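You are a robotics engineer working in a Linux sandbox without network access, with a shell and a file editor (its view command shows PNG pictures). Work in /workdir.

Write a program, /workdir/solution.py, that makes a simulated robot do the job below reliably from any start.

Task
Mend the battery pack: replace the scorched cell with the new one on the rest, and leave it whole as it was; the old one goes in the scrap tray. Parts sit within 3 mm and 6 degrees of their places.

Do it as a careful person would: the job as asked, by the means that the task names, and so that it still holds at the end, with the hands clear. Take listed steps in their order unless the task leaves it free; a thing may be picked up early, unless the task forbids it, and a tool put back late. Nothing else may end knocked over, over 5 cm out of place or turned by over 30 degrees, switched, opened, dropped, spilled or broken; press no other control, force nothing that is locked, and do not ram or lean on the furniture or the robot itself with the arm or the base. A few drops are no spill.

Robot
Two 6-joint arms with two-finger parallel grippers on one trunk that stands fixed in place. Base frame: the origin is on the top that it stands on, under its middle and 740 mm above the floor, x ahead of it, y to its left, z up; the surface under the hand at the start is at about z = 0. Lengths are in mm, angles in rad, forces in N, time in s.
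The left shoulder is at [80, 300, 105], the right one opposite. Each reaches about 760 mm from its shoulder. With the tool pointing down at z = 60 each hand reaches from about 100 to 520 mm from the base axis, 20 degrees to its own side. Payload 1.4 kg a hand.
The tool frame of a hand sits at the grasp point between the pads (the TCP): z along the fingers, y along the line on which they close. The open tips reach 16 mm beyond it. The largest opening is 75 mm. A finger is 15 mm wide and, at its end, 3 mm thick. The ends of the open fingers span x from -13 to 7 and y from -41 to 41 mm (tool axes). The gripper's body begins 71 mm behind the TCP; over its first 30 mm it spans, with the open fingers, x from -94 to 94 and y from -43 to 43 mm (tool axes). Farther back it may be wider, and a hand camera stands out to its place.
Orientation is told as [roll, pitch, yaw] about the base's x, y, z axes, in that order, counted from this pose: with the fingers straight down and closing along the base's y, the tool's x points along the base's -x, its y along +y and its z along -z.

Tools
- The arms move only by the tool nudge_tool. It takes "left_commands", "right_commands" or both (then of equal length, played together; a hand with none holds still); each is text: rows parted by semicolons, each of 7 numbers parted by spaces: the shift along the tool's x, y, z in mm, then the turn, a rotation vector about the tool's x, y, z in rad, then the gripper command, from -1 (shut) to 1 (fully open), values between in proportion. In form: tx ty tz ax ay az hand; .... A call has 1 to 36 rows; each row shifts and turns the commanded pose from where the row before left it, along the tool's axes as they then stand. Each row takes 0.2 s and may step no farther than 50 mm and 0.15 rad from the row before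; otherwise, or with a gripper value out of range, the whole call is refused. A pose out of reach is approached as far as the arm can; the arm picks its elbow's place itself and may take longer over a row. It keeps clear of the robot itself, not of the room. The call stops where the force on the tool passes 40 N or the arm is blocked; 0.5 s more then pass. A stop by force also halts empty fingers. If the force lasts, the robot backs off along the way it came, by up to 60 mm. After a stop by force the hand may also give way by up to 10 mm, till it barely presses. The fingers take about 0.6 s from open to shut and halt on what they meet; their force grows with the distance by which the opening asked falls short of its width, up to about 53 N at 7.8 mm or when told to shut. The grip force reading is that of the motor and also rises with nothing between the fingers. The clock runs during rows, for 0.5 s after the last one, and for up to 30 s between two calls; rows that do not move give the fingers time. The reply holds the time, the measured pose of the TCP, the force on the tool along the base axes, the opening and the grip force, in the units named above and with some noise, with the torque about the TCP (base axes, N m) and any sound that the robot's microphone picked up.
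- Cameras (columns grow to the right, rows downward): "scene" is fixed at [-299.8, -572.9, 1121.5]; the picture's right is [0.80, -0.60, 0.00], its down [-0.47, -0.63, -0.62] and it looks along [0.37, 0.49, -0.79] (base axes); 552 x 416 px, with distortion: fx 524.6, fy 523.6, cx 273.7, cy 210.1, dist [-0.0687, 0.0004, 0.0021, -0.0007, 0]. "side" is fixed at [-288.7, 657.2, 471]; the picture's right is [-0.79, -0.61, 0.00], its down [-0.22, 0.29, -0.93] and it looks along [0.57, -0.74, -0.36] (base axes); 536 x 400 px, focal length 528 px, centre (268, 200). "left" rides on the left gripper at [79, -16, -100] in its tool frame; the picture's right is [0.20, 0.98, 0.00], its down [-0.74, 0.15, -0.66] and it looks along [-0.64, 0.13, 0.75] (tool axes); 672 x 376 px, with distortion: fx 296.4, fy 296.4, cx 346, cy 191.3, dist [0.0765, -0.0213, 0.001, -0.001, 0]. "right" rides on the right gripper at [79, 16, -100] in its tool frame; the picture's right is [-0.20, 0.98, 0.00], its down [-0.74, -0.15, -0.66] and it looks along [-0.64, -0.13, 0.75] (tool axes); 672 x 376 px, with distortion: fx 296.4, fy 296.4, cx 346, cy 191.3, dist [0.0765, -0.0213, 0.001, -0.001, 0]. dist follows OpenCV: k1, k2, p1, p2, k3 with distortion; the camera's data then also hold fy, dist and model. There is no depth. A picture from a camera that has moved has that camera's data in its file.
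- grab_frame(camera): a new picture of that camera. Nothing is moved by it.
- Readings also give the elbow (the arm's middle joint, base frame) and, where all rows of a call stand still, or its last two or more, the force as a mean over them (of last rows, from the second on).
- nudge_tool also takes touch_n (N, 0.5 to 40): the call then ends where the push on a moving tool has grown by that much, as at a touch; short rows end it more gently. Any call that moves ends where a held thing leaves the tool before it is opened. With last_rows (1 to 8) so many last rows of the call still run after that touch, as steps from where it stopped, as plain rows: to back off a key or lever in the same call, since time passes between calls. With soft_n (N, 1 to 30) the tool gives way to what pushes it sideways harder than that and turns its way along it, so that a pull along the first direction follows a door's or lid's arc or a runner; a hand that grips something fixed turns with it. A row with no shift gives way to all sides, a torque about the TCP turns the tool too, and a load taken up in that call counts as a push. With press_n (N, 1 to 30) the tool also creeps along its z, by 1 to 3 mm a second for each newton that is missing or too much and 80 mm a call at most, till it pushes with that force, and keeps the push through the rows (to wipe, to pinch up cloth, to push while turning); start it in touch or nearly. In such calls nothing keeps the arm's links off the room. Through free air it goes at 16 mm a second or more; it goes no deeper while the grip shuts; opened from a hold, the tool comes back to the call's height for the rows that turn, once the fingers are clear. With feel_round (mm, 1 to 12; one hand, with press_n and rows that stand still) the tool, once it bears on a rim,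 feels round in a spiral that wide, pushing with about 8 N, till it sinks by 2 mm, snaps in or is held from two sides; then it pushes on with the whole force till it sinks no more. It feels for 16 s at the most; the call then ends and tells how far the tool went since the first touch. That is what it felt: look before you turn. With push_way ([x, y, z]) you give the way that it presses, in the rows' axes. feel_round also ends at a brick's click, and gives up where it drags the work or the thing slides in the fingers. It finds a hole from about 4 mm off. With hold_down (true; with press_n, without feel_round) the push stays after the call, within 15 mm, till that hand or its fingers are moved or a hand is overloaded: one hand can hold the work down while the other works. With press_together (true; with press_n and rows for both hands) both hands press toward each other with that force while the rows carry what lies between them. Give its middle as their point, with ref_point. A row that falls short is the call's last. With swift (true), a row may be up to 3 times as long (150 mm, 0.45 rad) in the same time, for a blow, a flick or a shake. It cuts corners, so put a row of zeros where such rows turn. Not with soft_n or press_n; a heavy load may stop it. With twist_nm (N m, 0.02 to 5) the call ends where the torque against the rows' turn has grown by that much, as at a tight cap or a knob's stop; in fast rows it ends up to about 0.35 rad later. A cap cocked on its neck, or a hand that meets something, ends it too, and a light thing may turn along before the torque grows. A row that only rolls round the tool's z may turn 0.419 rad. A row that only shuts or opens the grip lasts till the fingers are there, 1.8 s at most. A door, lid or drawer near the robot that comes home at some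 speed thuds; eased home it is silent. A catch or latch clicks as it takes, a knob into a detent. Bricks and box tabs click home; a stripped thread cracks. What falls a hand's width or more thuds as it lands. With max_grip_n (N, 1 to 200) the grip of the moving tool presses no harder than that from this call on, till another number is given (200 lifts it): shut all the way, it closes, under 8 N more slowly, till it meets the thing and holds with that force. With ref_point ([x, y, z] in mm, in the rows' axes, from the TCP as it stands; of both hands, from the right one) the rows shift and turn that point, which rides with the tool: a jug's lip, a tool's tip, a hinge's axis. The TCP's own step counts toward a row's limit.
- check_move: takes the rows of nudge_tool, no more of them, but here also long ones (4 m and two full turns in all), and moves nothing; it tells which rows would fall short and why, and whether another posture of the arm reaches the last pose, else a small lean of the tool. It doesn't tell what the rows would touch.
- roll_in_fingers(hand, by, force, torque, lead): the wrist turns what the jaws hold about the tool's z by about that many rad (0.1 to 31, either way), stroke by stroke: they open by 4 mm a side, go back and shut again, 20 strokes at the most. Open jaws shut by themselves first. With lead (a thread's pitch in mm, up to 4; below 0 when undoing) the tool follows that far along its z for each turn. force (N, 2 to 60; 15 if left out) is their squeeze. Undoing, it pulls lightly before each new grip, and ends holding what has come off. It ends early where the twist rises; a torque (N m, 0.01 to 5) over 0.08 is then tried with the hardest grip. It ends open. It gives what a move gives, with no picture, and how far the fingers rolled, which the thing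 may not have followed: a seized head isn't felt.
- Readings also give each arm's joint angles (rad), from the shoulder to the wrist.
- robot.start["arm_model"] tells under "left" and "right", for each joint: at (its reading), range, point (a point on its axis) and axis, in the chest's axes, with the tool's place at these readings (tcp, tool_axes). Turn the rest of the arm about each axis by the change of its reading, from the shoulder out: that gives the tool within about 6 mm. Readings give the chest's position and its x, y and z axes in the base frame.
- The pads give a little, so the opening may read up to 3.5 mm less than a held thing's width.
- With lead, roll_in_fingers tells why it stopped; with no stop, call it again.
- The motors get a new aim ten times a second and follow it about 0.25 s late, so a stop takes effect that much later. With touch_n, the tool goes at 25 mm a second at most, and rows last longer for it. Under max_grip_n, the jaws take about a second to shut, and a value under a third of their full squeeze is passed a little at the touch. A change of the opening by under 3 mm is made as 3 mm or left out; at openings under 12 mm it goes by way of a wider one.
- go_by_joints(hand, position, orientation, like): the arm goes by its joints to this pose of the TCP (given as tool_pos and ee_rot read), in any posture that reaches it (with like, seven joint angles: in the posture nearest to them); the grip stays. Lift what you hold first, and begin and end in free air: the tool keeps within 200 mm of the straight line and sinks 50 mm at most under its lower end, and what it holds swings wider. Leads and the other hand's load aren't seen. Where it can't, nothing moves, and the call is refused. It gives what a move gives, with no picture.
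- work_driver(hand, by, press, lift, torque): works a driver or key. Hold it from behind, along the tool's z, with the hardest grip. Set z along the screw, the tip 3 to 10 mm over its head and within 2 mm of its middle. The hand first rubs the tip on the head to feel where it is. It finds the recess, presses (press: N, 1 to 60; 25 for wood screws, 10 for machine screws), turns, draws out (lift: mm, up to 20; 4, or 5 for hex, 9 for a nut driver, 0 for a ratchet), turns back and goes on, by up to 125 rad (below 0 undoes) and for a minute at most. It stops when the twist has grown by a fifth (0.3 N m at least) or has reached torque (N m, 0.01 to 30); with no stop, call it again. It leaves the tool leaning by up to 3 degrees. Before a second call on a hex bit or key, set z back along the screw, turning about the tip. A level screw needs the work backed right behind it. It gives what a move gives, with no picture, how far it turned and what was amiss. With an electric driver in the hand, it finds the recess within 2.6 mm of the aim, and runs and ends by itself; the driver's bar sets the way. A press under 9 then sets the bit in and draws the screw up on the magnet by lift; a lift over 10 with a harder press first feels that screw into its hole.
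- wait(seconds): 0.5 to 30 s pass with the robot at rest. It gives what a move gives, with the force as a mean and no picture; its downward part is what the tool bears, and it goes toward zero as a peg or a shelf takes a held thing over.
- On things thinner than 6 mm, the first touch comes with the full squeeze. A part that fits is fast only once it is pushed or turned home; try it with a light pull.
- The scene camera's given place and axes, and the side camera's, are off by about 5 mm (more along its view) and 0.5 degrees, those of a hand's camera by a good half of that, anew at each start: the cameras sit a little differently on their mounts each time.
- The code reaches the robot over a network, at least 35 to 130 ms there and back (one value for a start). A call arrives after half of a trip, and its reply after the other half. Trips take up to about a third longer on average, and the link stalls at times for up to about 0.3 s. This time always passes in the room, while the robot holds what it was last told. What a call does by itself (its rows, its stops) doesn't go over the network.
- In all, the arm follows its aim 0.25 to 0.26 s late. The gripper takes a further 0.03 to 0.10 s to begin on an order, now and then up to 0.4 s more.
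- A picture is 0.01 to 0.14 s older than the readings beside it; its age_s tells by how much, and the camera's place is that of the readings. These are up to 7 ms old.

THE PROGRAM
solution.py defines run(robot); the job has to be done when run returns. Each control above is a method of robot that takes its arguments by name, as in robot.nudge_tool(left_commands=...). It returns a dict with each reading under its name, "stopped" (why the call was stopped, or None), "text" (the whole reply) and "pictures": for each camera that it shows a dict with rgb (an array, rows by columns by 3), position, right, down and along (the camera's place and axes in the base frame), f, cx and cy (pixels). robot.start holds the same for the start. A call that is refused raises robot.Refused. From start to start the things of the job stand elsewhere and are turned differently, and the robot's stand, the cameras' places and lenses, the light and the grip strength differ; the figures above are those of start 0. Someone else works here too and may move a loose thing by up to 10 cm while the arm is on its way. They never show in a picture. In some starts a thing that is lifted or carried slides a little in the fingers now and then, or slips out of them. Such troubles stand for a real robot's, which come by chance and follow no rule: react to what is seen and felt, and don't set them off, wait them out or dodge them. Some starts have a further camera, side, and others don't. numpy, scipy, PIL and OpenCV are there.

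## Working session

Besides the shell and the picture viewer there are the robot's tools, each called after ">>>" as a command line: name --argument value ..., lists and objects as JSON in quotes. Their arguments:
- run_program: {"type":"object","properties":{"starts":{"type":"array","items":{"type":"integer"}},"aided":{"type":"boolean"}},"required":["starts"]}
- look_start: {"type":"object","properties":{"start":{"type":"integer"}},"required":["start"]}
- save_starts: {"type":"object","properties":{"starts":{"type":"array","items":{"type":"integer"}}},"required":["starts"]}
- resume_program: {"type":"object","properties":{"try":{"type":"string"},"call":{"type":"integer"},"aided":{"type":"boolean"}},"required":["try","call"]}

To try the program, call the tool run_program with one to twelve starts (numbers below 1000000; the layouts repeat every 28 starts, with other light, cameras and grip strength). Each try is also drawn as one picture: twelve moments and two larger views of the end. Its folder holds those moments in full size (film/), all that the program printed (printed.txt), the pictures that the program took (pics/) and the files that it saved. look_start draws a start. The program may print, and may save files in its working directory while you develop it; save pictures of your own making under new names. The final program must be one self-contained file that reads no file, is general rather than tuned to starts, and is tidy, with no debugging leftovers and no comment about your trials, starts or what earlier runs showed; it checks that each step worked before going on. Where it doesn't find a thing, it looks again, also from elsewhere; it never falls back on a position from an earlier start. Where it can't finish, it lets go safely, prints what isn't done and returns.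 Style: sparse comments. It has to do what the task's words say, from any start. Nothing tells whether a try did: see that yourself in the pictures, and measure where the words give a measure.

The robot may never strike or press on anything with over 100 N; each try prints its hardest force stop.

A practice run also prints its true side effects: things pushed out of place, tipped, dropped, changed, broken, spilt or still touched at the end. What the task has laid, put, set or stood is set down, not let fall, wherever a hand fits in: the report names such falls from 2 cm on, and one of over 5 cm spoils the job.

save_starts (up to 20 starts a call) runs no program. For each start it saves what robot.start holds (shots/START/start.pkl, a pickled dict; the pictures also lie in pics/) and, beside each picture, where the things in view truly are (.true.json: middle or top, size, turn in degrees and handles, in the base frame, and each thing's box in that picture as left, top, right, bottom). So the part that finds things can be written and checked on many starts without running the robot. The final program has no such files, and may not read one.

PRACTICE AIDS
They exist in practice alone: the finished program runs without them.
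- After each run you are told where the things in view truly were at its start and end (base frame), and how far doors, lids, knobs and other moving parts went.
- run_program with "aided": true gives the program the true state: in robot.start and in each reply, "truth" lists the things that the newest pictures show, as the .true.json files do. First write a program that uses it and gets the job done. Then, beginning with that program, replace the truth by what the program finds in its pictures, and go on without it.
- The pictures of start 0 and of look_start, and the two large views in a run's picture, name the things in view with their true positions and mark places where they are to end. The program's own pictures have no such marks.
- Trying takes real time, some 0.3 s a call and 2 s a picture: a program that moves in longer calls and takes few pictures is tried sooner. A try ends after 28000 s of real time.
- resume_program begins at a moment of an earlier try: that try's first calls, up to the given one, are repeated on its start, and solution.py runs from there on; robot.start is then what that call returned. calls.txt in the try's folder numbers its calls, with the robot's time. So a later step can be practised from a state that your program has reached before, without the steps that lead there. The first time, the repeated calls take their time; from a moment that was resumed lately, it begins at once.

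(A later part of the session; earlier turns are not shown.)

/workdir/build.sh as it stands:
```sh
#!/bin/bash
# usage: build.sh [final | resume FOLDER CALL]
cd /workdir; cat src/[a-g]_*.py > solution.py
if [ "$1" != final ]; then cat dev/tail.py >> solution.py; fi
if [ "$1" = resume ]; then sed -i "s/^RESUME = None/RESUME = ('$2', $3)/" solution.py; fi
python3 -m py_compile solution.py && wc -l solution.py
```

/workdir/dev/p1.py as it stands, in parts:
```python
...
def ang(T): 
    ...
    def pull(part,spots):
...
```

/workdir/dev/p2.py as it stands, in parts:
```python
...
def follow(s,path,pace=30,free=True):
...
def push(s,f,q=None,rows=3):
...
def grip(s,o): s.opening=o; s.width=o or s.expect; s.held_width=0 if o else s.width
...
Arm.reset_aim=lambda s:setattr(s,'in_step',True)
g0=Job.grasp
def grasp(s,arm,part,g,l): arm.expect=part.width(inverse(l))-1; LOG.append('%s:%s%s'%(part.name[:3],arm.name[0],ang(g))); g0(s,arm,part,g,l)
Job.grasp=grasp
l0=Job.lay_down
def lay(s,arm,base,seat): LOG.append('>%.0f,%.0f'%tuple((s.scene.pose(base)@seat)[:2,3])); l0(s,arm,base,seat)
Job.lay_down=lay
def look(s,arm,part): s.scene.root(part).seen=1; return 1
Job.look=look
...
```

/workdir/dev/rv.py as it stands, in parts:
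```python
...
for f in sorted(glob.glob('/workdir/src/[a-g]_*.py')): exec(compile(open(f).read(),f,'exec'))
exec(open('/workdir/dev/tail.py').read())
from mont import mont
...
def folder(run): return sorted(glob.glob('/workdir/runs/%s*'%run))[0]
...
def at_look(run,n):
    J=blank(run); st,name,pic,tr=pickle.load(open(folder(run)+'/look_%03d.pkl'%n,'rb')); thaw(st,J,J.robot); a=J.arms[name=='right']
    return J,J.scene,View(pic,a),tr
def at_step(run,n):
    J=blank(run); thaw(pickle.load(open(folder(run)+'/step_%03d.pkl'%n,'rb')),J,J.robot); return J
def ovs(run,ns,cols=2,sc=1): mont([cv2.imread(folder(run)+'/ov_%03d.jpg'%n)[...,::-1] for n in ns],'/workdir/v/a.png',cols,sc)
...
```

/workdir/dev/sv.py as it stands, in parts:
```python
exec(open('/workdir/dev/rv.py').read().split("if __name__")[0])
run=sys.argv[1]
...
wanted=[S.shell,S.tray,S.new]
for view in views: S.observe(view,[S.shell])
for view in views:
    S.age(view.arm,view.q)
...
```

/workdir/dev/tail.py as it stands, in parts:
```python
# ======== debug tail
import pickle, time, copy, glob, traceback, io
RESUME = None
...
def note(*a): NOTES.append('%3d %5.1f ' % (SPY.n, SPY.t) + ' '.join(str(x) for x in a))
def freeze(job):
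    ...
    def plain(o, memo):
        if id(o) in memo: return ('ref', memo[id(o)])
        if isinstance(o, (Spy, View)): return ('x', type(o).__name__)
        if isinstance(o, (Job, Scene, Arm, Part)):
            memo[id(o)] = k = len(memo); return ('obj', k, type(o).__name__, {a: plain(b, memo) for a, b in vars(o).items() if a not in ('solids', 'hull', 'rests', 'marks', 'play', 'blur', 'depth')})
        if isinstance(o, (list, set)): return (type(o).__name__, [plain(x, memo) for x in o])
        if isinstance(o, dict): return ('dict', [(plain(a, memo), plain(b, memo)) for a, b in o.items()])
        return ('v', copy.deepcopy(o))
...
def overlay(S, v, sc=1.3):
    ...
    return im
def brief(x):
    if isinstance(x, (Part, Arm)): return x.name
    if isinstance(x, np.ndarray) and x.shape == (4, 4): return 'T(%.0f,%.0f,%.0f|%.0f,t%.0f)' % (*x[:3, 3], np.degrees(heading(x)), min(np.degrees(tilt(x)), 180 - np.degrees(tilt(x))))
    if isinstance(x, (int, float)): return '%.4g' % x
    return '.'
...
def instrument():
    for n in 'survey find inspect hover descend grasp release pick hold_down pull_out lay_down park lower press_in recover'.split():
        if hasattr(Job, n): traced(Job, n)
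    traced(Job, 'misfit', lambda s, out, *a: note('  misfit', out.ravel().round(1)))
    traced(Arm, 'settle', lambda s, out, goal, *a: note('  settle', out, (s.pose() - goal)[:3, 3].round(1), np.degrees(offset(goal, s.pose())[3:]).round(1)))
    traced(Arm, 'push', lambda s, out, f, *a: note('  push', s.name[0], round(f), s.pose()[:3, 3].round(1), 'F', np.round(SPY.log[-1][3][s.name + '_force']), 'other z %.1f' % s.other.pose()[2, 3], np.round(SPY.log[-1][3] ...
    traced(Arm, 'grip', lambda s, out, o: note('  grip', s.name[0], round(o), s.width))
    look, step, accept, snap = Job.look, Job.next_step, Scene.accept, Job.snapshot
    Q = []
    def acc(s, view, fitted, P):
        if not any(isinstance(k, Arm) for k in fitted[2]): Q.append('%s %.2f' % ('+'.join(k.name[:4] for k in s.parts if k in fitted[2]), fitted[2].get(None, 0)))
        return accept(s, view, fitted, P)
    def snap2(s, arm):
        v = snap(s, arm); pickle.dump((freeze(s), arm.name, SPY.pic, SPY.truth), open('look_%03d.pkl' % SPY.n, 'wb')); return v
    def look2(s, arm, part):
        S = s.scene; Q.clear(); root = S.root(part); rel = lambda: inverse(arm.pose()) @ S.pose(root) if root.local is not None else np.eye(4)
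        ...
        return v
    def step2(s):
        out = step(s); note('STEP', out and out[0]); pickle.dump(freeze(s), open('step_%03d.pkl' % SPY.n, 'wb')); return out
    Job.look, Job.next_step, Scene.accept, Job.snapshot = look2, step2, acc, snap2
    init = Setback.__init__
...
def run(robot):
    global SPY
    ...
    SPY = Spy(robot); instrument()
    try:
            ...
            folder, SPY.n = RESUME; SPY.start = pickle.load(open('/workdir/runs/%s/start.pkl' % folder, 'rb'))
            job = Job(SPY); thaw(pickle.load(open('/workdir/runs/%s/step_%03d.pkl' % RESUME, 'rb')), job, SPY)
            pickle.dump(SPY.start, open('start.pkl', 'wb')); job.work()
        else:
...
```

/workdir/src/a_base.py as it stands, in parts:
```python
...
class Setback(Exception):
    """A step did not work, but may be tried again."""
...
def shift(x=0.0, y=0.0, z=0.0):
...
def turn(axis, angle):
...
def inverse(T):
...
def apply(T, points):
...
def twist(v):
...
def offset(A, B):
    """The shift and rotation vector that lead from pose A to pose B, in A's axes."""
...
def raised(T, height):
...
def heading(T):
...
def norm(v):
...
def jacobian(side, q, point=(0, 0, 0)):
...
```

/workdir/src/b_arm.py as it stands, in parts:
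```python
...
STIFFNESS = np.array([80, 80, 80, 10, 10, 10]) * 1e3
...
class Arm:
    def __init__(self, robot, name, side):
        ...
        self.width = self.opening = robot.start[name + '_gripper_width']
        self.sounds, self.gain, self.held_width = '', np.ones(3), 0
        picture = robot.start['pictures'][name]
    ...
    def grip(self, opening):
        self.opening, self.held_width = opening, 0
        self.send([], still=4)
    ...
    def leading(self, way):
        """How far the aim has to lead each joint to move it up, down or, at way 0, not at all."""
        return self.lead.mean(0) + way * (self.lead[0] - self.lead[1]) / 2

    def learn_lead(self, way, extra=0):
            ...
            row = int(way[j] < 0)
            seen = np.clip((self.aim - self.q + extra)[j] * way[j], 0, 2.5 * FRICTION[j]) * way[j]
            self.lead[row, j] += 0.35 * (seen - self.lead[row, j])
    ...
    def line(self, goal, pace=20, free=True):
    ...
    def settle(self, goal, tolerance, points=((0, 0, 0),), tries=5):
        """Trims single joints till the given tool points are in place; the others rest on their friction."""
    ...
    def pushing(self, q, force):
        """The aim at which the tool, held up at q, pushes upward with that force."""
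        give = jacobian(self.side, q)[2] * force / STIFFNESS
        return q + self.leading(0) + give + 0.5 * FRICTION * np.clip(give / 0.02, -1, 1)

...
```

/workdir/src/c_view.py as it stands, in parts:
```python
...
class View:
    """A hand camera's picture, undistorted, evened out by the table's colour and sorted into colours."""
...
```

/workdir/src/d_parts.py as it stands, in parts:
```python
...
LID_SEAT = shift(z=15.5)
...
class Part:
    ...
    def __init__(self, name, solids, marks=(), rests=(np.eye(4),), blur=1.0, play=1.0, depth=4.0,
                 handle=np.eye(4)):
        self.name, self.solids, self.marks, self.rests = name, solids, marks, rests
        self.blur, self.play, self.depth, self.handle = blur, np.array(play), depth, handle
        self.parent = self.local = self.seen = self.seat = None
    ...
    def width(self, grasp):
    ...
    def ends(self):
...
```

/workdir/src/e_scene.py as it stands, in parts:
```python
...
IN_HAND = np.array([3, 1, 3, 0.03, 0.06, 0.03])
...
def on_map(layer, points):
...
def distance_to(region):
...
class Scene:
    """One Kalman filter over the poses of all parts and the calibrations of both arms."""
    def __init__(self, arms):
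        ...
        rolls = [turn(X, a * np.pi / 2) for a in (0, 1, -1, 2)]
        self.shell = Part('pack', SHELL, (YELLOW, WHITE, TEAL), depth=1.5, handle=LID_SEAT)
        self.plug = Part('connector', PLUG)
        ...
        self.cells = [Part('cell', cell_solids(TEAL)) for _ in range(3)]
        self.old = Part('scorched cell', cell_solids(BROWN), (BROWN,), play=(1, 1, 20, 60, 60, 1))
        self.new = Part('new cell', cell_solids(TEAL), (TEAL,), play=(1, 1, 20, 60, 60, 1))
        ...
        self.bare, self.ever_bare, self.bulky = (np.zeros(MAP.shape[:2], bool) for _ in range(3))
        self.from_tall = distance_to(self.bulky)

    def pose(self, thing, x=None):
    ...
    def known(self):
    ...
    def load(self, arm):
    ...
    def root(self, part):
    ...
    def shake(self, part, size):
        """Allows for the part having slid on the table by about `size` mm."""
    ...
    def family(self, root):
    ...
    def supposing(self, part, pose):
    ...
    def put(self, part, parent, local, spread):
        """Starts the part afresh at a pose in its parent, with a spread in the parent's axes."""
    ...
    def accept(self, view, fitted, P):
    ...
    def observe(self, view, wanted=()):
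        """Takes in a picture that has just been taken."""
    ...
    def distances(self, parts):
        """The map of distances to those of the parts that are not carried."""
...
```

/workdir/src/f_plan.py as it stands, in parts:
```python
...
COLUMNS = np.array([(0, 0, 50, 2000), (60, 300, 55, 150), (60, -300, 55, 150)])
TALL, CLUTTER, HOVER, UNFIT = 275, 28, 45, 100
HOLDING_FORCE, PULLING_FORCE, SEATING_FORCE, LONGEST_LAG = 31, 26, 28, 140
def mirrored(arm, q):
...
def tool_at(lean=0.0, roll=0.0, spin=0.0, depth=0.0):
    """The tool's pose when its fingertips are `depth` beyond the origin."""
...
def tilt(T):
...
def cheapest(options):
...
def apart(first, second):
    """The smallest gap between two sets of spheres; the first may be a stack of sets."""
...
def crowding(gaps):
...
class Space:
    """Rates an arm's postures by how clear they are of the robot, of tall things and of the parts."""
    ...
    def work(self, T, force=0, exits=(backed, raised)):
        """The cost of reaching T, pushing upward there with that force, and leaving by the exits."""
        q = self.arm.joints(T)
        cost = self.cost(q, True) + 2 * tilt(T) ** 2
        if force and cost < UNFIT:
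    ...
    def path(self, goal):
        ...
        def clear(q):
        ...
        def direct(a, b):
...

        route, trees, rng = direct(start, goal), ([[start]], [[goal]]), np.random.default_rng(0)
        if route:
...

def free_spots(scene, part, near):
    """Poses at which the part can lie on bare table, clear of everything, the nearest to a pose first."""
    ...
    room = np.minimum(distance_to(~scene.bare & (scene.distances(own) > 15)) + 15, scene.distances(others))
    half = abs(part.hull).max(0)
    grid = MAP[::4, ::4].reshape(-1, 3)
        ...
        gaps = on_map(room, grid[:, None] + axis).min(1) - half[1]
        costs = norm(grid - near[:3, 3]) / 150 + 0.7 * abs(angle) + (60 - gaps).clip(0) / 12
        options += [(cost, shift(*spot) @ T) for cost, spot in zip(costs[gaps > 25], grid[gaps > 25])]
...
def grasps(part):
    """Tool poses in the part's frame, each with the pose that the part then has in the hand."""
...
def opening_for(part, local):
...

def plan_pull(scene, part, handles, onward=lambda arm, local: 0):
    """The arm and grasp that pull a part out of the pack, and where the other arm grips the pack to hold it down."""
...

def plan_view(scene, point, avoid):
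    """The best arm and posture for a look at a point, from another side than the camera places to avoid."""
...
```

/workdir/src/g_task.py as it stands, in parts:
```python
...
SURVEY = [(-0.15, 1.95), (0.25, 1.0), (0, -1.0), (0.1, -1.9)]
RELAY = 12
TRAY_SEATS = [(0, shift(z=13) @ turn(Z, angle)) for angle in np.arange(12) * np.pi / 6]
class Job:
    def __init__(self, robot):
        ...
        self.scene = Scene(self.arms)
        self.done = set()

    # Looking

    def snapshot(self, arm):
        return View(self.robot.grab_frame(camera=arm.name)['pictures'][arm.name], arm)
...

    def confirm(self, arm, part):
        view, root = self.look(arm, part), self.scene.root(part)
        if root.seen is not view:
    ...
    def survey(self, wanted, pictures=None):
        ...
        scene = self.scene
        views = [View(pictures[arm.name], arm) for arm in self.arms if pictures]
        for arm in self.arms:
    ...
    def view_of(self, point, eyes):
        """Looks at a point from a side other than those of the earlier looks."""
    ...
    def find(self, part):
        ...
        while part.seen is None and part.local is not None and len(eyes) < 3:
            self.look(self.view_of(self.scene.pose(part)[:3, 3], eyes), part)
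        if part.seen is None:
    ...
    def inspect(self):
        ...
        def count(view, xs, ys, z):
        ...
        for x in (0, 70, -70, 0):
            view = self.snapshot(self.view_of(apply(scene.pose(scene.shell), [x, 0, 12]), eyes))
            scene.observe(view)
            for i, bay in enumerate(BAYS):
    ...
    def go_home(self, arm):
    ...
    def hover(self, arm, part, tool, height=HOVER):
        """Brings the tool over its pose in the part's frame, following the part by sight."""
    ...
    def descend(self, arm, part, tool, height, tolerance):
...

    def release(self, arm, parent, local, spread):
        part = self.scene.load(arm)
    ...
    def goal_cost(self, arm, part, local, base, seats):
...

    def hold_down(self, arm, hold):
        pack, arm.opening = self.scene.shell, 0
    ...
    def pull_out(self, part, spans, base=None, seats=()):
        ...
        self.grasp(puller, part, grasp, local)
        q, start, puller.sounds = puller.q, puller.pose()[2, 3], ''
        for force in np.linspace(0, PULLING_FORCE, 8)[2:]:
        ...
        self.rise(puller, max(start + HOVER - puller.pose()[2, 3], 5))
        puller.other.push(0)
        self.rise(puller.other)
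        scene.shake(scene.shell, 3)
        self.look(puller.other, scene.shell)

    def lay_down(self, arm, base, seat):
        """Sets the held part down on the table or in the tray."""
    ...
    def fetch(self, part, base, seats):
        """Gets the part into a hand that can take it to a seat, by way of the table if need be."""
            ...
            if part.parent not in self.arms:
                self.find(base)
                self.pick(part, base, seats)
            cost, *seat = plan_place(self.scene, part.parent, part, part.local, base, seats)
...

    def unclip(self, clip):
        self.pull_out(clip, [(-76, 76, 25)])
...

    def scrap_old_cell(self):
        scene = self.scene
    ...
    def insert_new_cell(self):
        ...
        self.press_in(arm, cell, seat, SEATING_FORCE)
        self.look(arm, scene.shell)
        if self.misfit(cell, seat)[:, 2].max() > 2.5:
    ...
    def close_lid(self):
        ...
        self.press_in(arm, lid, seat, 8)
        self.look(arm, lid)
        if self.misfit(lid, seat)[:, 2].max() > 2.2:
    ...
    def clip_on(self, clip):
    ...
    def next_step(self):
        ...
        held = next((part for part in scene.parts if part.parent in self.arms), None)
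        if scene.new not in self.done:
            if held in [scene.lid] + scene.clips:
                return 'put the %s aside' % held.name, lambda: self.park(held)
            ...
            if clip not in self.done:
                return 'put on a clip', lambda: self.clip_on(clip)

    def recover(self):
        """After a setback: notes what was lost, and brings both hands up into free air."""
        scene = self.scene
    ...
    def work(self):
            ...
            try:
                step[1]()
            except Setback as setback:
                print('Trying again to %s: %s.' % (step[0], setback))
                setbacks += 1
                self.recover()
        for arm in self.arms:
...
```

```bash
cd /workdir; cat > dev/ed.py <<'E'
def sub(f,a,b,n=1):
    f='/workdir/src/'+[x for x in __import__('os').listdir('/workdir/src') if x.startswith(f)][0]
    s=open(f).read(); assert s.count(a)>=1,(f,a); open(f,'w').write(s.replace(a,b) if n==0 else s.replace(a,b,n))
def between(f,a,b,new):
    f='/workdir/src/'+[x for x in __import__('os').listdir('/workdir/src') if x.startswith(f)][0]
    s=open(f).read(); i=s.index(a); j=s.index(b,i+1); open(f,'w').write(s[:i]+new+s[j:])
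E
python3 - <<'E'
exec(open('/workdir/dev/ed.py').read())
between('f','def plan_pull','def plan_view','''def lid_grips(scene):
    return [(LID_SEAT @ shift(x) @ grasp, opening_for(scene.lid, local))
            for x in range(-48, 49, 12) for grasp, local in grasps(scene.lid)]


def cell_presses(scene):
    """Poses of the shut fingertips across the top of a sound cell."""
    return [(shift(cell.seat[0, 3] + x, 0, 21) @ tool_at(lean, 0, spin), 0) for cell in scene.cells
            for x in range(-20, 21, 10) for lean in np.linspace(-0.5, 0.5, 7) for spin in (-1.9, -1.57, -1.2, 1.2, 1.57, 1.9)]


def plan_pull(scene, part, holds, onward=lambda arm, local: 0):
    """The arm and grasp that pull a part out of the pack, and how the other hand holds the pack down."""
    options, seat = [], part.local[0, 3]
    for puller in scene.arms:
        space, pulls, swept = Space(scene, puller, 0, scene.shell, alone=True), [], []
        for grasp, local in grasps(part):
            space.width = opening_for(part, local)
            cost = space.work(scene.pose(part) @ grasp, PULLING_FORCE)
            if cost < UNFIT:
                pulls.append((cost + onward(puller, local), puller, grasp, local))
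                swept.append(space.swept(scene.pose(part) @ grasp, 0.7 * PULLING_FORCE))
        space = Space(scene, puller.other, 0, scene.shell, alone=True)
        for hold, space.width in holds if pulls else ():
            place, T = apply(hold, [0, 0, 12])[0], scene.pose(scene.shell) @ hold
            leverage = (148 + np.sign(seat - place) * seat) / (148 + np.sign(seat - place) * place)
            cost = space.work(T, -HOLDING_FORCE, [backed]) + 7 * (leverage - 1) if leverage < 2.2 else np.inf
            if cost < UNFIT:
                near = crowding(apart(np.array(swept), space.swept(T)))
                options += [(cost + pull[0] + 1.5 * n, *pull[1:], hold, space.width) for pull, n in zip(pulls, near)]
    return cheapest(options)


def plan_bench(scene):
    """Poses of the pack at which both hands can work on it, with their costs; the first is where it lies."""
    pack, grips = scene.shell, lid_grips(scene)
    crosswise = np.pi / 2 * np.sign(heading(pack.local))
    spots = [pack.local]
    for _, spot in free_spots(scene, pack, shift(290) @ turn(Z, crosswise), 2.5)[:400]:
        if len(spots) < 9 and all(norm(apply(spot, pack.ends()) - apply(T, pack.ends())).max() > 35 for T in spots[1:]):
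            spots.append(spot)
    for spot in spots:
        tight = (50 - on_map(room_for(scene, pack), apply(spot, np.linspace(*pack.ends(), 11))).min() + 17).clip(0) / 25
        with scene.supposing(pack, spot):
            yield max(plan_pull(scene, clip, grips)[0] for clip in scene.clips) + tight, spot


''')
between('f','def free_spots','    half = abs','''def room_for(scene, part):
    """The map of distances to anything but bare table and the part itself."""
    own = scene.family(part)
    others = [other for other in scene.known() if other not in own]
    return np.minimum(distance_to(~scene.bare & (scene.distances(own) > 15)) + 15, scene.distances(others))


def free_spots(scene, part, near, stiffness=0.7):
    """Poses at which the part can lie on bare table, clear of everything, the nearest to a pose first."""
    room = room_for(scene, part)
''')
sub('f',"+ 0.7 * abs(angle) +","+ stiffness * abs(angle) +")
sub('f',"cost = self.cost(q, True) + 2 * tilt(T) ** 2","cost = self.cost(q, True) + 2 * tilt(T) ** 2 + self.scene.whim * RANDOM.random()")
sub('f',"TALL, CLUTTER","RANDOM = np.random.default_rng(0)\nTALL, CLUTTER")
sub('f',"route, trees, rng = direct(start, goal), ([[start]], [[goal]]), np.random.default_rng(0)","route, trees = direct(start, goal), ([[start]], [[goal]])")
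sub('f',"rng.","RANDOM.",0)
sub('e',"        self.from_tall = distance_to(self.bulky)\n","        self.from_tall, self.whim = distance_to(self.bulky), 0\n")
sub('e',"depth=1.5, handle=LID_SEAT)","depth=1.5, handle=LID_SEAT, weight=2.5)")
sub('e',"play=(1, 1, 20, 60, 60, 1))","play=(1, 1, 20, 60, 60, 1), weight=0.45)",0)
sub('d',"handle=np.eye(4)):","handle=np.eye(4), weight=0.0):")
sub('d',"self.depth, self.handle = blur, np.array(play), depth, handle","self.depth, self.handle, self.weight = blur, np.array(play), depth, handle, weight")
sub('b',"self.sounds, self.gain, self.held_width = '', np.ones(3), 0","self.sounds, self.gain, self.held_width, self.weight = '', np.ones(3), 0, 0")
sub('b',"self.opening, self.held_width = opening, 0","self.opening, self.held_width, self.weight = opening, 0, 0")
sub('b',"""        return self.lead.mean(0) + way * (self.lead[0] - self.lead[1]) / 2
""","""        return self.lead.mean(0) + way * (self.lead[0] - self.lead[1]) / 2 + self.give(self.q, self.weight)

    def give(self, q, force):
        return jacobian(self.side, q)[2] * force / STIFFNESS
""")
sub('b',"np.clip((self.aim - self.q + extra)[j]","np.clip((self.aim - self.q - self.give(self.q, self.weight) + extra)[j]")
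sub('b',"give = jacobian(self.side, q)[2] * force / STIFFNESS\n        return q +","give = self.give(q, force)\n        return q +")

between('g',"        views = [View(pictures","        for view in views:\n            scene.age","""        first = [scene.shell] * (scene.shell in wanted)
        views = [self.look(arm, first, pictures) for arm in self.arms if pictures]
        for arm in self.arms:
            self.go_home(arm)
        for arm in self.arms:
            for wrist in SURVEY:
                arm.follow([mirrored(arm, np.r_[-0.65, -0.25, -0.27, 1.48, wrist])], 40)
                views.append(self.look(arm, first))
            self.go_home(arm)
""")
between('g',"    def snapshot","    def confirm","""    def look(self, arm, wanted=(), pictures=None):
        view = View((pictures or self.robot.grab_frame(camera=arm.name)['pictures'])[arm.name], arm)
        self.scene.observe(view, [self.scene.root(part) for part in wanted])
        return view

""")
sub('g',"self.look(arm, part)","self.look(arm, [part])",0)
sub('g',"[:3, 3], eyes), part)","[:3, 3], eyes), [part])")
sub('g',"""self.snapshot(self.view_of(apply(scene.pose(scene.shell), [x, 0, 12]), eyes))
            scene.observe(view)""","self.look(self.view_of(apply(scene.pose(scene.shell), [x, 0, 12]), eyes))")
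sub('g',"self.look(puller.other, scene.shell)","self.look(puller.other, [scene.shell])")
sub('g',"self.look(arm, scene.shell)","self.look(arm, [scene.shell])",0)
sub('g',"self.look(arm, lid)","self.look(arm, [lid])",0)
between('g',"    def grasp","    def release","""    def close_on(self, arm, part, tool, opening):
        scene, arm.opening = self.scene, opening
        self.hover(arm, part, tool)
        self.descend(arm, part, tool, 22, 1.2)
        arm.line(scene.pose(part) @ tool, 8)
        arm.settle(scene.pose(part) @ tool, 1.5, tries=3)
        if norm(offset(scene.pose(part) @ tool, arm.pose())[:3]) > 4:
            raise Setback('the fingers did not get round the %s' % part.name)
        arm.grip(0)
        if not -4 < arm.width - part.width(tool) < 2:
            arm.held_width = 0
            raise Setback('the fingers missed the %s' % part.name)
        scene.shake(scene.root(part), 1.5)

    def grasp(self, arm, part, grasp, local):
        self.close_on(arm, part, grasp, opening_for(part, local))
        error = offset(arm.pose() @ inverse(grasp), self.scene.pose(part))
        self.scene.bare |= self.scene.distances(self.scene.family(part)) < 15
        self.scene.put(part, arm, local @ twist(error * [1, 0, 1, 0, 1, 0]), IN_HAND / 2)
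        arm.weight = part.weight

""")
between('g',"    def hold_down","        q, start, puller.sounds",'''    def hold_down(self, arm, hold, opening):
        pack, arm.opening = self.scene.shell, opening
        if opening:
            self.close_on(arm, pack, hold, opening)
        else:
            self.hover(arm, pack, hold)
            self.descend(arm, pack, hold, 12, 1.2)
            arm.line(raised(self.scene.pose(pack) @ hold, -2), 6, free=False)
        arm.push(-HOLDING_FORCE, rows=5)
        if norm(offset(self.scene.pose(pack) @ hold, arm.pose())[:3]) > 12:
            raise Setback('the holding fingers slid off')

    def pull_out(self, part, holds, base=None, seats=()):
        """One hand holds the pack down while the other pulls the part out of its seat."""
        scene = self.scene
        self.find(scene.shell)
        cost, *plan = plan_pull(scene, part, holds, lambda arm, local: self.goal_cost(arm, part, local, base, seats) / 6)
        if cost > UNFIT:
            raise Setback('both hands do not fit in at the %s' % part.name)
        puller, grasp, local, hold, opening = plan
        self.go_home(puller)
        self.hold_down(puller.other, hold, opening)
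        self.grasp(puller, part, grasp, local)
''')
sub('g',"""        puller.other.push(0)
""","""        puller.other.push(0)
        puller.other.grip(opening)
""")
sub('g',"""                self.find(base)
""","""                self.find(base or part)
""")
between('g',"    def unclip","    def scrap_old_cell",'''    def move_pack(self, spots):
        arm, spot = self.fetch(self.scene.shell, None, spots)
        self.lay_down(arm, None, spot)

    def bring_pack(self):
        """Puts the pack where both hands can work on it, unless it lies well enough."""
        scene = self.scene
        if not scene.shell.parent:
            self.find(scene.shell)
            (cost, self.origin), *self.benches = plan_bench(scene)
            if cost < cheapest(self.benches)[0] + WORTH_MOVING:
                self.origin = None
        if self.origin is not None:
            self.move_pack(self.benches)
        self.done.add(scene.shell)

    def return_pack(self):
        self.move_pack([(0, self.origin)])
        self.origin = None

    def unclip(self, clip):
        self.pull_out(clip, lid_grips(self.scene))

    def take_out_old_cell(self):
        self.pull_out(self.scene.old, cell_presses(self.scene), self.scene.tray, TRAY_SEATS)

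''')
sub('g',"RELAY = 12","RELAY, WORTH_MOVING = 12, 1.0")
sub('g',"        self.done = set()\n","        self.done, self.origin, self.benches = set(), None, []\n")
sub('g',"""        if scene.new not in self.done:
""","""        if scene.shell not in self.done:
            return 'bring the pack within reach of both hands', self.bring_pack
        if scene.new not in self.done:
""")
sub('g',"""                return 'put on a clip', lambda: self.clip_on(clip)
""","""                return 'put on a clip', lambda: self.clip_on(clip)
        if self.origin is not None:
            return 'put the pack back', self.return_pack
""")
sub('g',"""                setbacks += 1
""","""                setbacks, self.scene.whim = setbacks + 1, 1.5
""")
sub('g',"""                step[1]()
""","""                step[1]()
                self.scene.whim = 0
""")
sub('f',"            yield max(plan_pull(scene, clip, grips)[0] for clip in scene.clips) + tight, spot","            costs.append(max(plan_pull(scene, clip, grips)[0] for clip in scene.clips) + tight)\n    return list(zip(np.array(costs) - min(*costs, UNFIT), spots))")
sub('f',"    spots = [pack.local]\n","    spots, costs = [pack.local], []\n")
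# debug tail
s=open('/workdir/dev/tail.py').read()
i=s.index("    look, step, accept, snap"); j=s.index("    def step2")
s=s[:i]+'''    look, step, accept = Job.look, Job.next_step, Scene.accept
    Q = []
    def acc(s, view, fitted, P):
        if not any(isinstance(k, Arm) for k in fitted[2]): Q.append('%s %.2f' % ('+'.join(k.name[:4] for k in s.parts if k in fitted[2]), fitted[2].get(None, 0)))
        return accept(s, view, fitted, P)
    def look2(s, arm, wanted=(), pictures=None):
        n = SPY.n + (pictures is None)
        pictures = pictures or s.robot.grab_frame(camera=arm.name)['pictures']
        pickle.dump((freeze(s), arm.name, pictures[arm.name], SPY.truth), gzip.open('look_%03d.pkl' % n, 'wb', 1))
        S = s.scene; Q.clear(); root = S.root(wanted[0]) if wanted else S.shell; rel = lambda: inverse(arm.pose()) @ S.pose(root) if root.local is not None else np.eye(4)
        before = rel(); t = time.process_time(); v = look(s, arm, wanted, pictures); d = offset(before, rel())
        note('  look', arm.name[0], root.name, 'OK' if root.seen is v else 'MISS', d[:3].round(1), np.degrees(d[3:]).round(1), '; '.join(Q), '%.1fs' % (time.process_time() - t), vs_truth(S))
        if S.known():
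            im = overlay(S, v); cv2.putText(im, '%d %s %s' % (n, root.name, 'OK' if root.seen is v else 'MISS'), (8, 22), 0, .7, (255, 255, 0), 2); cv2.imwrite('ov_%03d.jpg' % n, im[..., ::-1])
        return v
'''+s[j:]
s=s.replace("Job.look, Job.next_step, Scene.accept, Job.snapshot = look2, step2, acc, snap2","Job.look, Job.next_step, Scene.accept = look2, step2, acc").replace("import pickle,","import gzip, pickle,")
s=s.replace("def brief(x):","def vs_truth(S):\n    return ''\ndef brief(x):").replace("'play', 'blur', 'depth')","'play', 'blur', 'depth', 'handle')").replace("pickle.dump(freeze(s), open('step_%03d.pkl' % SPY.n, 'wb'))","pickle.dump(freeze(s), gzip.open('step_%03d.pkl' % SPY.n, 'wb', 1))").replace("pickle.load(open('/workdir/runs/%s/step_","pickle.load(gzip.open('/workdir/runs/%s/step_").replace("hover descend grasp","hover descend close_on")
open('/workdir/dev/tail.py','w').write(s)
s=open('/workdir/dev/rv.py').read().replace("open(folder(run)+'/look_","gzip.open(folder(run)+'/look_").replace("open(folder(run)+'/step_","gzip.open(folder(run)+'/step_"); open('/workdir/dev/rv.py','w').write(s)
s=open('/workdir/dev/p2.py').read()
s=s.replace("def look(s,arm,part): s.scene.root(part).seen=1; return 1","def look(s,arm,wanted=()):\n    for p in wanted: s.scene.root(p).seen=1\n    return 1")
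s=s.replace("g0=Job.grasp\ndef grasp(s,arm,part,g,l): arm.expect=part.width(inverse(l))-1; LOG.append('%s:%s%s'%(part.name[:3],arm.name[0],ang(g))); g0(s,arm,part,g,l)\nJob.grasp=grasp","g0=Job.close_on\ndef grasp(s,arm,part,g,o): arm.expect=part.width(g)-1; LOG.append('%s:%s%s'%(part.name[:3],arm.name[0],ang(g).replace(',+0)',')').replace(',-0)',')'))); g0(s,arm,part,g,o)\nJob.close_on=grasp")
s=s.replace("LOG.append('>%.0f,%.0f'%tuple((s.scene.pose(base)@seat)[:2,3]))","T=s.scene.pose(base)@seat; LOG.append('>%.0f,%.0f|%.0f'%(*T[:2,3],np.degrees(heading(T))))")
open('/workdir/dev/p2.py','w').write(s)
E
df -h /workdir | tail -1; ./build.sh; (timeout 550 python3 dev/p2.py "range(0,28,2)" > /tmp/a.txt 2>&1 &) ; timeout 550 python3 dev/p2.py "range(1,28,2)" > /tmp/b.txt 2>&1; sleep 5; cat /tmp/a.txt /tmp/b.txt | cut -c1-420
```

```text
/dev/vda        252G  2.1G   80G   3% /
1728 solution.py
The pack is mended.
0 16s cpu, 250s moving pac:l(+8) >170,30|-90 pac:r(+24) cli:l(-40) >270,90|-90 pac:l(-32) cli:r(+32) >250,-330|-112 lid:l(-0) >350,350|-23 sco:r(+24) >300,-164|156 new:l(+8) lid:l(-0) cli:l(-0) cli:r(+0) pac:l(+8) >128,0|-81
The pack is mended.
2 10s cpu, 230s moving pac:r(+0) >230,-10|-90 pac:r(+32) cli:l(-40) >250,310|-68 pac:l(-24) cli:r(+32) >250,-250|-90 lid:r(+0) >150,-10|-90 sco:r(+32) >391,-379|-123 new:l(-8) lid:l(-0) cli:l(-0) cli:r(+0) pac:r(+0) >362,-137|-58
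The pack is mended.
4 15s cpu, 236s moving pac:r(+0) >290,-10|-90 pac:r(+24) cli:l(-40) >290,230|-90 pac:l(-24) cli:r(+32) >250,-250|-112 lid:r(+0) >190,-10|-90 sco:r(-24) >333,-389|2 new:l(+8) lid:r(+0) cli:l(-0) cli:r(+0) pac:r(+0) >298,-147|-73
The pack is mended.
6 15s cpu, 224s moving pac:r(+0) >210,-90|-68 pac:r(+40) cli:l(-24) >130,130|-135 pac:l(-24) cli:r(+32) >310,-310|-68 lid:r(+0) >170,-170|-68 sco:l(-24) >369,-66|-26 new:l(-0) lid:r(+0) cli:l(-8) cli:r(-0) pac:r(+0) >243,-195|-87
The pack is mended.
8 13s cpu, 240s moving pac:l(-16) >270,70|-90 pac:r(+24) cli:l(-40) >270,310|-90 pac:l(-32) cli:r(+32) >210,-170|-90 lid:l(-0) >470,90|-112 sco:r(-24) >357,-220|63 new:l(+0) lid:l(-8) cli:l(-0) cli:r(+0) pac:l(-16) >460,37|-89
The pack is mended.
10 12s cpu, 207s moving pac:r(+32) cli:l(-24) >450,150|-96 pac:l(-16) cli:r(+40) >210,-390|-119 lid:r(+0) >150,-10|-74 sco:r(+24) >325,-386|120 new:r(+16) lid:r(+0) cli:l(-16) cli:r(+0)
The pack is mended.
12 21s cpu, 255s moving pac:r(+8) >290,-10|-90 pac:r(+32) cli:l(-40) >270,230|-90 pac:l(-24) cli:r(+32) >250,-310|-90 lid:r(+0) >190,-10|-90 sco:l(+24) >390,-10|90 sco:r(-8) >388,-283|-95 new:l(+8) lid:r(+0) cli:l(-0) cli:r(+0) pac:r(+8) >411,-14|-119
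The pack is mended.
14 26s cpu, 261s moving pac:l(-16) >250,-170|-90 pac:r(+40) cli:l(-16) >170,30|-90 pac:l(-16) cli:r(+40) >250,-410|-135 lid:r(+0) >330,-210|-90 sco:l(-16) [path 0.6s 1.3] >170,-90|-90 sco:r(+8) >473,-271|156 new:r(+16) [path 0.6s 1.1] lid:r(+0) cli:l(-8) cli:r(+0) pac:l(-16) >278,-110|-13
The pack is mended.
16 19s cpu, 255s moving pac:r(+8) >410,-10|-90 pac:r(+24) cli:l(-40) >410,230|-90 pac:l(-24) cli:r(+40) >410,-250|-90 lid:r(+8) >510,-170|-90 sco:l(-24) >270,70|-90 sco:r(+8) >211,-339|111 new:l(-8) lid:r(+16) cli:l(-0) cli:r(+0) pac:r(+8) >424,-178|-113
The pack is mended.
18 28s cpu, 251s moving pac:r(+0) >270,-10|-90 pac:r(+24) cli:l(-40) >270,230|-90 pac:l(-24) cli:r(+32) >250,-250|-112 lid:r(+0) >170,-10|-90 sco:l(-24) >370,-70|-90 sco:r(+0) >353,-374|61 new:l(-8) lid:r(+0) cli:l(-0) cli:r(+0) pac:r(+0) >328,-127|-143
The pack is mended.
20 12s cpu, 239s moving pac:l(-16) >390,-10|-90 pac:r(+24) cli:l(-40) >390,230|-90 pac:l(-24) cli:r(+40) >390,-250|-90 lid:r(+8) >490,-130|-90 sco:l(+32) >236,-136|73 new:l(+16) lid:r(+8) cli:l(-0) cli:r(+0) pac:l(-16) >475,85|-91
The pack is mended.
22 24s cpu, 246s moving pac:r(+0) >330,-10|-90 pac:r(+24) cli:l(-40) >330,230|-90 pac:l(-24) cli:r(+32) >330,-250|-90 lid:r(+8) >230,-10|-90 sco:l(-24) >430,-30|-90 sco:r(+8) >405,-453|-178 new:r(+0) lid:r(+8) cli:l(-0) cli:r(+0) pac:r(+0) >234,-312|-111
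The pack is mended.
24 11s cpu, 225s moving pac:r(+0) >230,-10|-90 pac:r(+32) cli:l(-40) >250,230|-90 pac:l(-24) cli:r(+40) >130,-110|-68 lid:r(+0) >110,10|-112 sco:r(+24) >306,-298|125 new:r(+24) lid:r(+0) cli:l(-0) cli:r(+8) pac:r(+0) >162,-79|-80
The pack is mended.
26 15s cpu, 233s moving pac:l(-0) >230,-10|-90 pac:r(+24) cli:l(-40) >250,230|-90 pac:l(-24) cli:r(+32) >250,-270|-90 lid:r(+0) >150,-10|-90 sco:r(+24) >369,-202|163 new:l(-8) lid:l(-0) cli:l(-0) cli:r(+0) pac:r(+0) >183,-33|-60
The pack is mended.
1 16s cpu, 229s moving pac:r(+0) >230,10|-90 pac:r(+24) cli:l(-32) >370,270|-90 pac:l(-24) cli:r(+40) >130,-110|-68 lid:l(-0) >330,10|-90 sco:l(-40) >286,-288|-65 new:l(+16) lid:l(-0) cli:l(-16) cli:r(+8) pac:r(+0) >217,-20|-35
The pack is mended.
3 11s cpu, 243s moving pac:l(-16) >290,-150|-90 pac:r(+40) cli:l(-16) >190,-70|-90 pac:l(-16) cli:r(+40) >290,-390|-112 lid:r(+8) >370,-190|-90 sco:r(+24) >494,-271|-125 new:r(+0) lid:r(+8) cli:l(-0) cli:r(-0) pac:l(-16) >250,-128|-3
Trying again to bring the pack within reach of both hands: no grasp takes the pack to its place.
Trying again to bring the pack within reach of both hands: no grasp takes the pack to its place.
Trying again to bring the pack within reach of both hands: no grasp takes the pack to its place.
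Trying again to bring the pack within reach of both hands: no grasp takes the pack to its place.
Trying again to bring the pack within reach of both hands: no grasp takes the pack to its place.
The pack is mended.
5 78s cpu, 515s moving pac:l(+8) >310,170|-178 pac:l(+8) >310,170|-178 pac:l(+8) >310,170|-178 pac:l(+8) >310,170|-178 pac:l(+16) >210,-170|137 [path 0.8s 1.6] pac:r(-8) >210,-190|137 pac:r(-0) >250,-250|115 pac:r(-8) >270,-270|115 pac:r(+8) >270,-270|115 pac:r(-8) >210,-190|137 pac:r(-8) >250,-210|137 pac:r(+8) >290,-270|137 pac:r(+8) >230,-210|137 pac:r(-8) >310,-270|137 pac:r(+8) >310,-270|137 pac:r(+0) >290,-250|
Trying again to take out the scorched cell: both hands do not fit in at the scorched cell.
Trying again to take out the scorched cell: both hands do not fit in at the scorched cell.
Trying again to take out the scorched cell: both hands do not fit in at the scorched cell.
Trying again to take out the scorched cell: both hands do not fit in at the scorched cell.
Trying again to take out the scorched cell: both hands do not fit in at the scorched cell.
Trying again to take out the scorched cell: both hands do not fit in at the scorched cell.
Trying again to take out the scorched cell: both hands do not fit in at the scorched cell.
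Trying again to take out the scorched cell: both hands do not fit in at the scorched cell.
Not done: take out the scorched cell.
7 11s cpu, 109s moving pac:l(+0) >310,170|-90 pac:r(+16) cli:l(-40) >310,410|-45 pac:l(-40) cli:r(+16) >190,-110|-90 lid:l(-8) >410,250|-90
The pack is mended.
9 22s cpu, 252s moving pac:l(-8) >210,110|-112 pac:r(+16) cli:l(-40) >310,330|-90 pac:l(-32) cli:r(+24) >250,-70|-112 lid:l(+8) >350,410|0 [path 0.8s 1.3] sco:r(+8) >278,-229|-83 new:r(+8) lid:l(-0) [path 1.0s 1.9] cli:l(-8) cli:r(+8) pac:l(-8) >353,-54|-47
The pack is mended.
11 15s cpu, 249s moving pac:l(-8) >290,-10|-90 pac:r(+24) cli:l(-40) >290,230|-90 pac:l(-24) cli:r(+32) >290,-250|-90 lid:r(+0) >190,-30|-90 sco:r(+24) >454,-89|-133 new:l(-8) lid:r(+0) cli:l(-0) cli:r(+0) pac:l(-8) >409,172|-66
The pack is mended.
13 16s cpu, 231s moving pac:l(-8) >290,170|-90 pac:r(+16) [path 1.0s 1.0] cli:l(-40) >290,410|-45 pac:l(-40) cli:r(+24) >210,-130|-90 lid:l(-8) >370,230|-90 sco:r(-16) >152,71|123 new:l(+8) lid:l(-8) cli:l(-0) cli:l(-16) pac:l(-8) >372,209|-170
The pack is mended.
15 21s cpu, 259s moving pac:r(+0) >190,-70|-68 pac:r(+40) cli:l(-24) >230,110|-68 pac:l(-24) cli:r(+40) >290,-290|-112 lid:r(+0) >350,-230|-68 sco:l(+24) >310,190|112 sco:r(-32) >354,-490|44 new:l(+0) lid:r(-8) cli:l(-0) cli:r(+0) pac:r(+0) >270,-229|-114
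The pack is mended.
17 21s cpu, 246s moving pac:r(+0) >230,-90|-90 pac:r(+32) cli:l(-32) >190,150|-90 pac:l(-24) cli:r(+40) >330,-210|-90 lid:r(+0) >450,-70|-90 sco:l(-24) >330,-70|-90 sco:r(+0) >286,-439|65 new:r(+16) lid:r(+8) cli:l(-0) cli:r(+0) pac:r(+0) >276,-155|-94
The pack is mended.
19 9s cpu, 230s moving pac:l(-8) >310,130|-90 pac:r(+16) cli:l(-40) >250,410|-45 pac:l(-40) cli:r(+24) >250,-150|-90 lid:l(-8) >390,190|-90 sco:r(+16) >172,12|-95 new:l(-24) lid:l(-8) cli:l(-0) cli:l(-24) pac:l(-8) >300,162|-79
Trying again to put in the new cell: the new cell is out of reach.
Trying again to put in the new cell: there is no place to look from.
Trying again to put in the new cell: there is no place to look from.
Trying again to put in the new cell: there is no place to look from.
Trying again to put in the new cell: there is no place to look from.
Trying again to put in the new cell: there is no place to look from.
Trying again to put in the new cell: there is no place to look from.
Trying again to put in the new cell: there is no place to look from.
Not done: put in the new cell.
21 12s cpu, 129s moving pac:l(+8) >230,110|90 pac:l(+40) cli:r(-24) >190,-130|90 pac:r(-16) cli:l(+40) >250,350|90 lid:l(+0) >350,190|90 sco:r(+24) >350,-98|-175
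The pack is mended.
23 16s cpu, 267s moving pac:l(-0) >250,90|-90 pac:r(+24) cli:l(-40) >250,330|-90 pac:l(-32) cli:r(+32) >350,-110|-90 lid:l(-0) >470,230|-67 sco:r(+24) >250,-239|151 new:l(+8) >350,10|132 new:r(+8) lid:l(-8) cli:l(-0) cli:r(+0) pac:l(-0) >298,-54|-157
The pack is mended.
25 15s cpu, 252s moving pac:r(+0) >270,-50|-90 pac:r(+32) cli:l(-32) >190,150|-112 pac:l(-24) cli:r(+40) >250,-290|-90 lid:r(+0) >470,-130|-68 sco:l(-24) >350,-90|-90 sco:r(+0) >397,-297|100 new:l(+8,+17) lid:r(+0) cli:l(-0) cli:r(+0) pac:r(+0) >194,-80|-52
The pack is mended.
27 7s cpu, 231s moving pac:r(+16) >250,150|-90 pac:r(+16) cli:l(-40) >250,390|-68 pac:l(-40) cli:r(+24) >350,-30|-90 lid:l(-0) >470,270|-90 sco:r(-24) >239,-152|89 new:r(-0,+17) lid:l(-0) cli:l(+0) cli:r(+8) pac:r(+16) >419,-124|-93
```

>>> run_program --starts '[1]' --aided true

```text
start 1: the program ran to its end; ended at 585 s after 323 calls; force stops 0; side effects: none; picture: runs/029_start1/film.png
truly, at the start (base frame, mm): battery shell middle [221.0, -15.0, 8.0], turned -35.0 degrees; cell middle [72.0, 129.0, 9.0], turned 25.0 degrees; battery lid middle [217.0, -20.0, 15.0], turned -35.0 degrees; lid clip middle [132.0, 39.0, 15.0], turned -35.0 degrees; lid clip middle [303.0, -79.0, 15.0], turned -35.0 degrees; scrap tray top [286.0, -288.0, 4.0], turned -125.0 degrees; scrap tray middle [286.0, -288.0, 14.0], turned -125.0 degrees; rest middle [270.0, 260.0, 7.0], turned -90.0 degrees; leaflet middle [523.0, -34.0, 133.0], turned -89.0 degrees; orange keycap middle [231.0, 522.0, 12.0], turned -90.0 degrees; switch plate middle [350.0, 580.0, 16.0], turned -90.0 degrees; thumb nut middle [290.0, 580.0, 12.0], turned 0.0 degrees; keycap board middle [265.0, 580.0, 7.0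], turned -90.0 degrees; red keycap middle [173.0, 522.0, 12.0], turned -90.0 degrees; purple keycap middle [231.0, 580.0, 12.0], turned -90.0 degrees; blue keycap middle [173.0, 580.0, 12.0], turned -90.0 degrees
truly, at the end (base frame, mm): battery shell middle [222.0, -20.0, 8.0], turned -34.0 degrees; cell middle [246.0, -45.0, 12.0], turned -35.0 degrees; battery lid middle [218.0, -26.0, 15.0], turned -34.0 degrees; lid clip middle [132.0, 33.0, 15.0], turned -35.0 degrees; lid clip middle [304.0, -84.0, 15.0], turned -33.0 degrees; scorched cell middle [284.0, -289.0, 13.0], turned -124.0 degrees; scrap tray top [286.0, -288.0, 4.0], turned -125.0 degrees; rest middle [270.0, 260.0, 7.0], turned -90.0 degrees
Trying again to put on the lid: the lid did not go on.
Trying again to put on a clip: the pack is not where it was.
The pack is mended.
```

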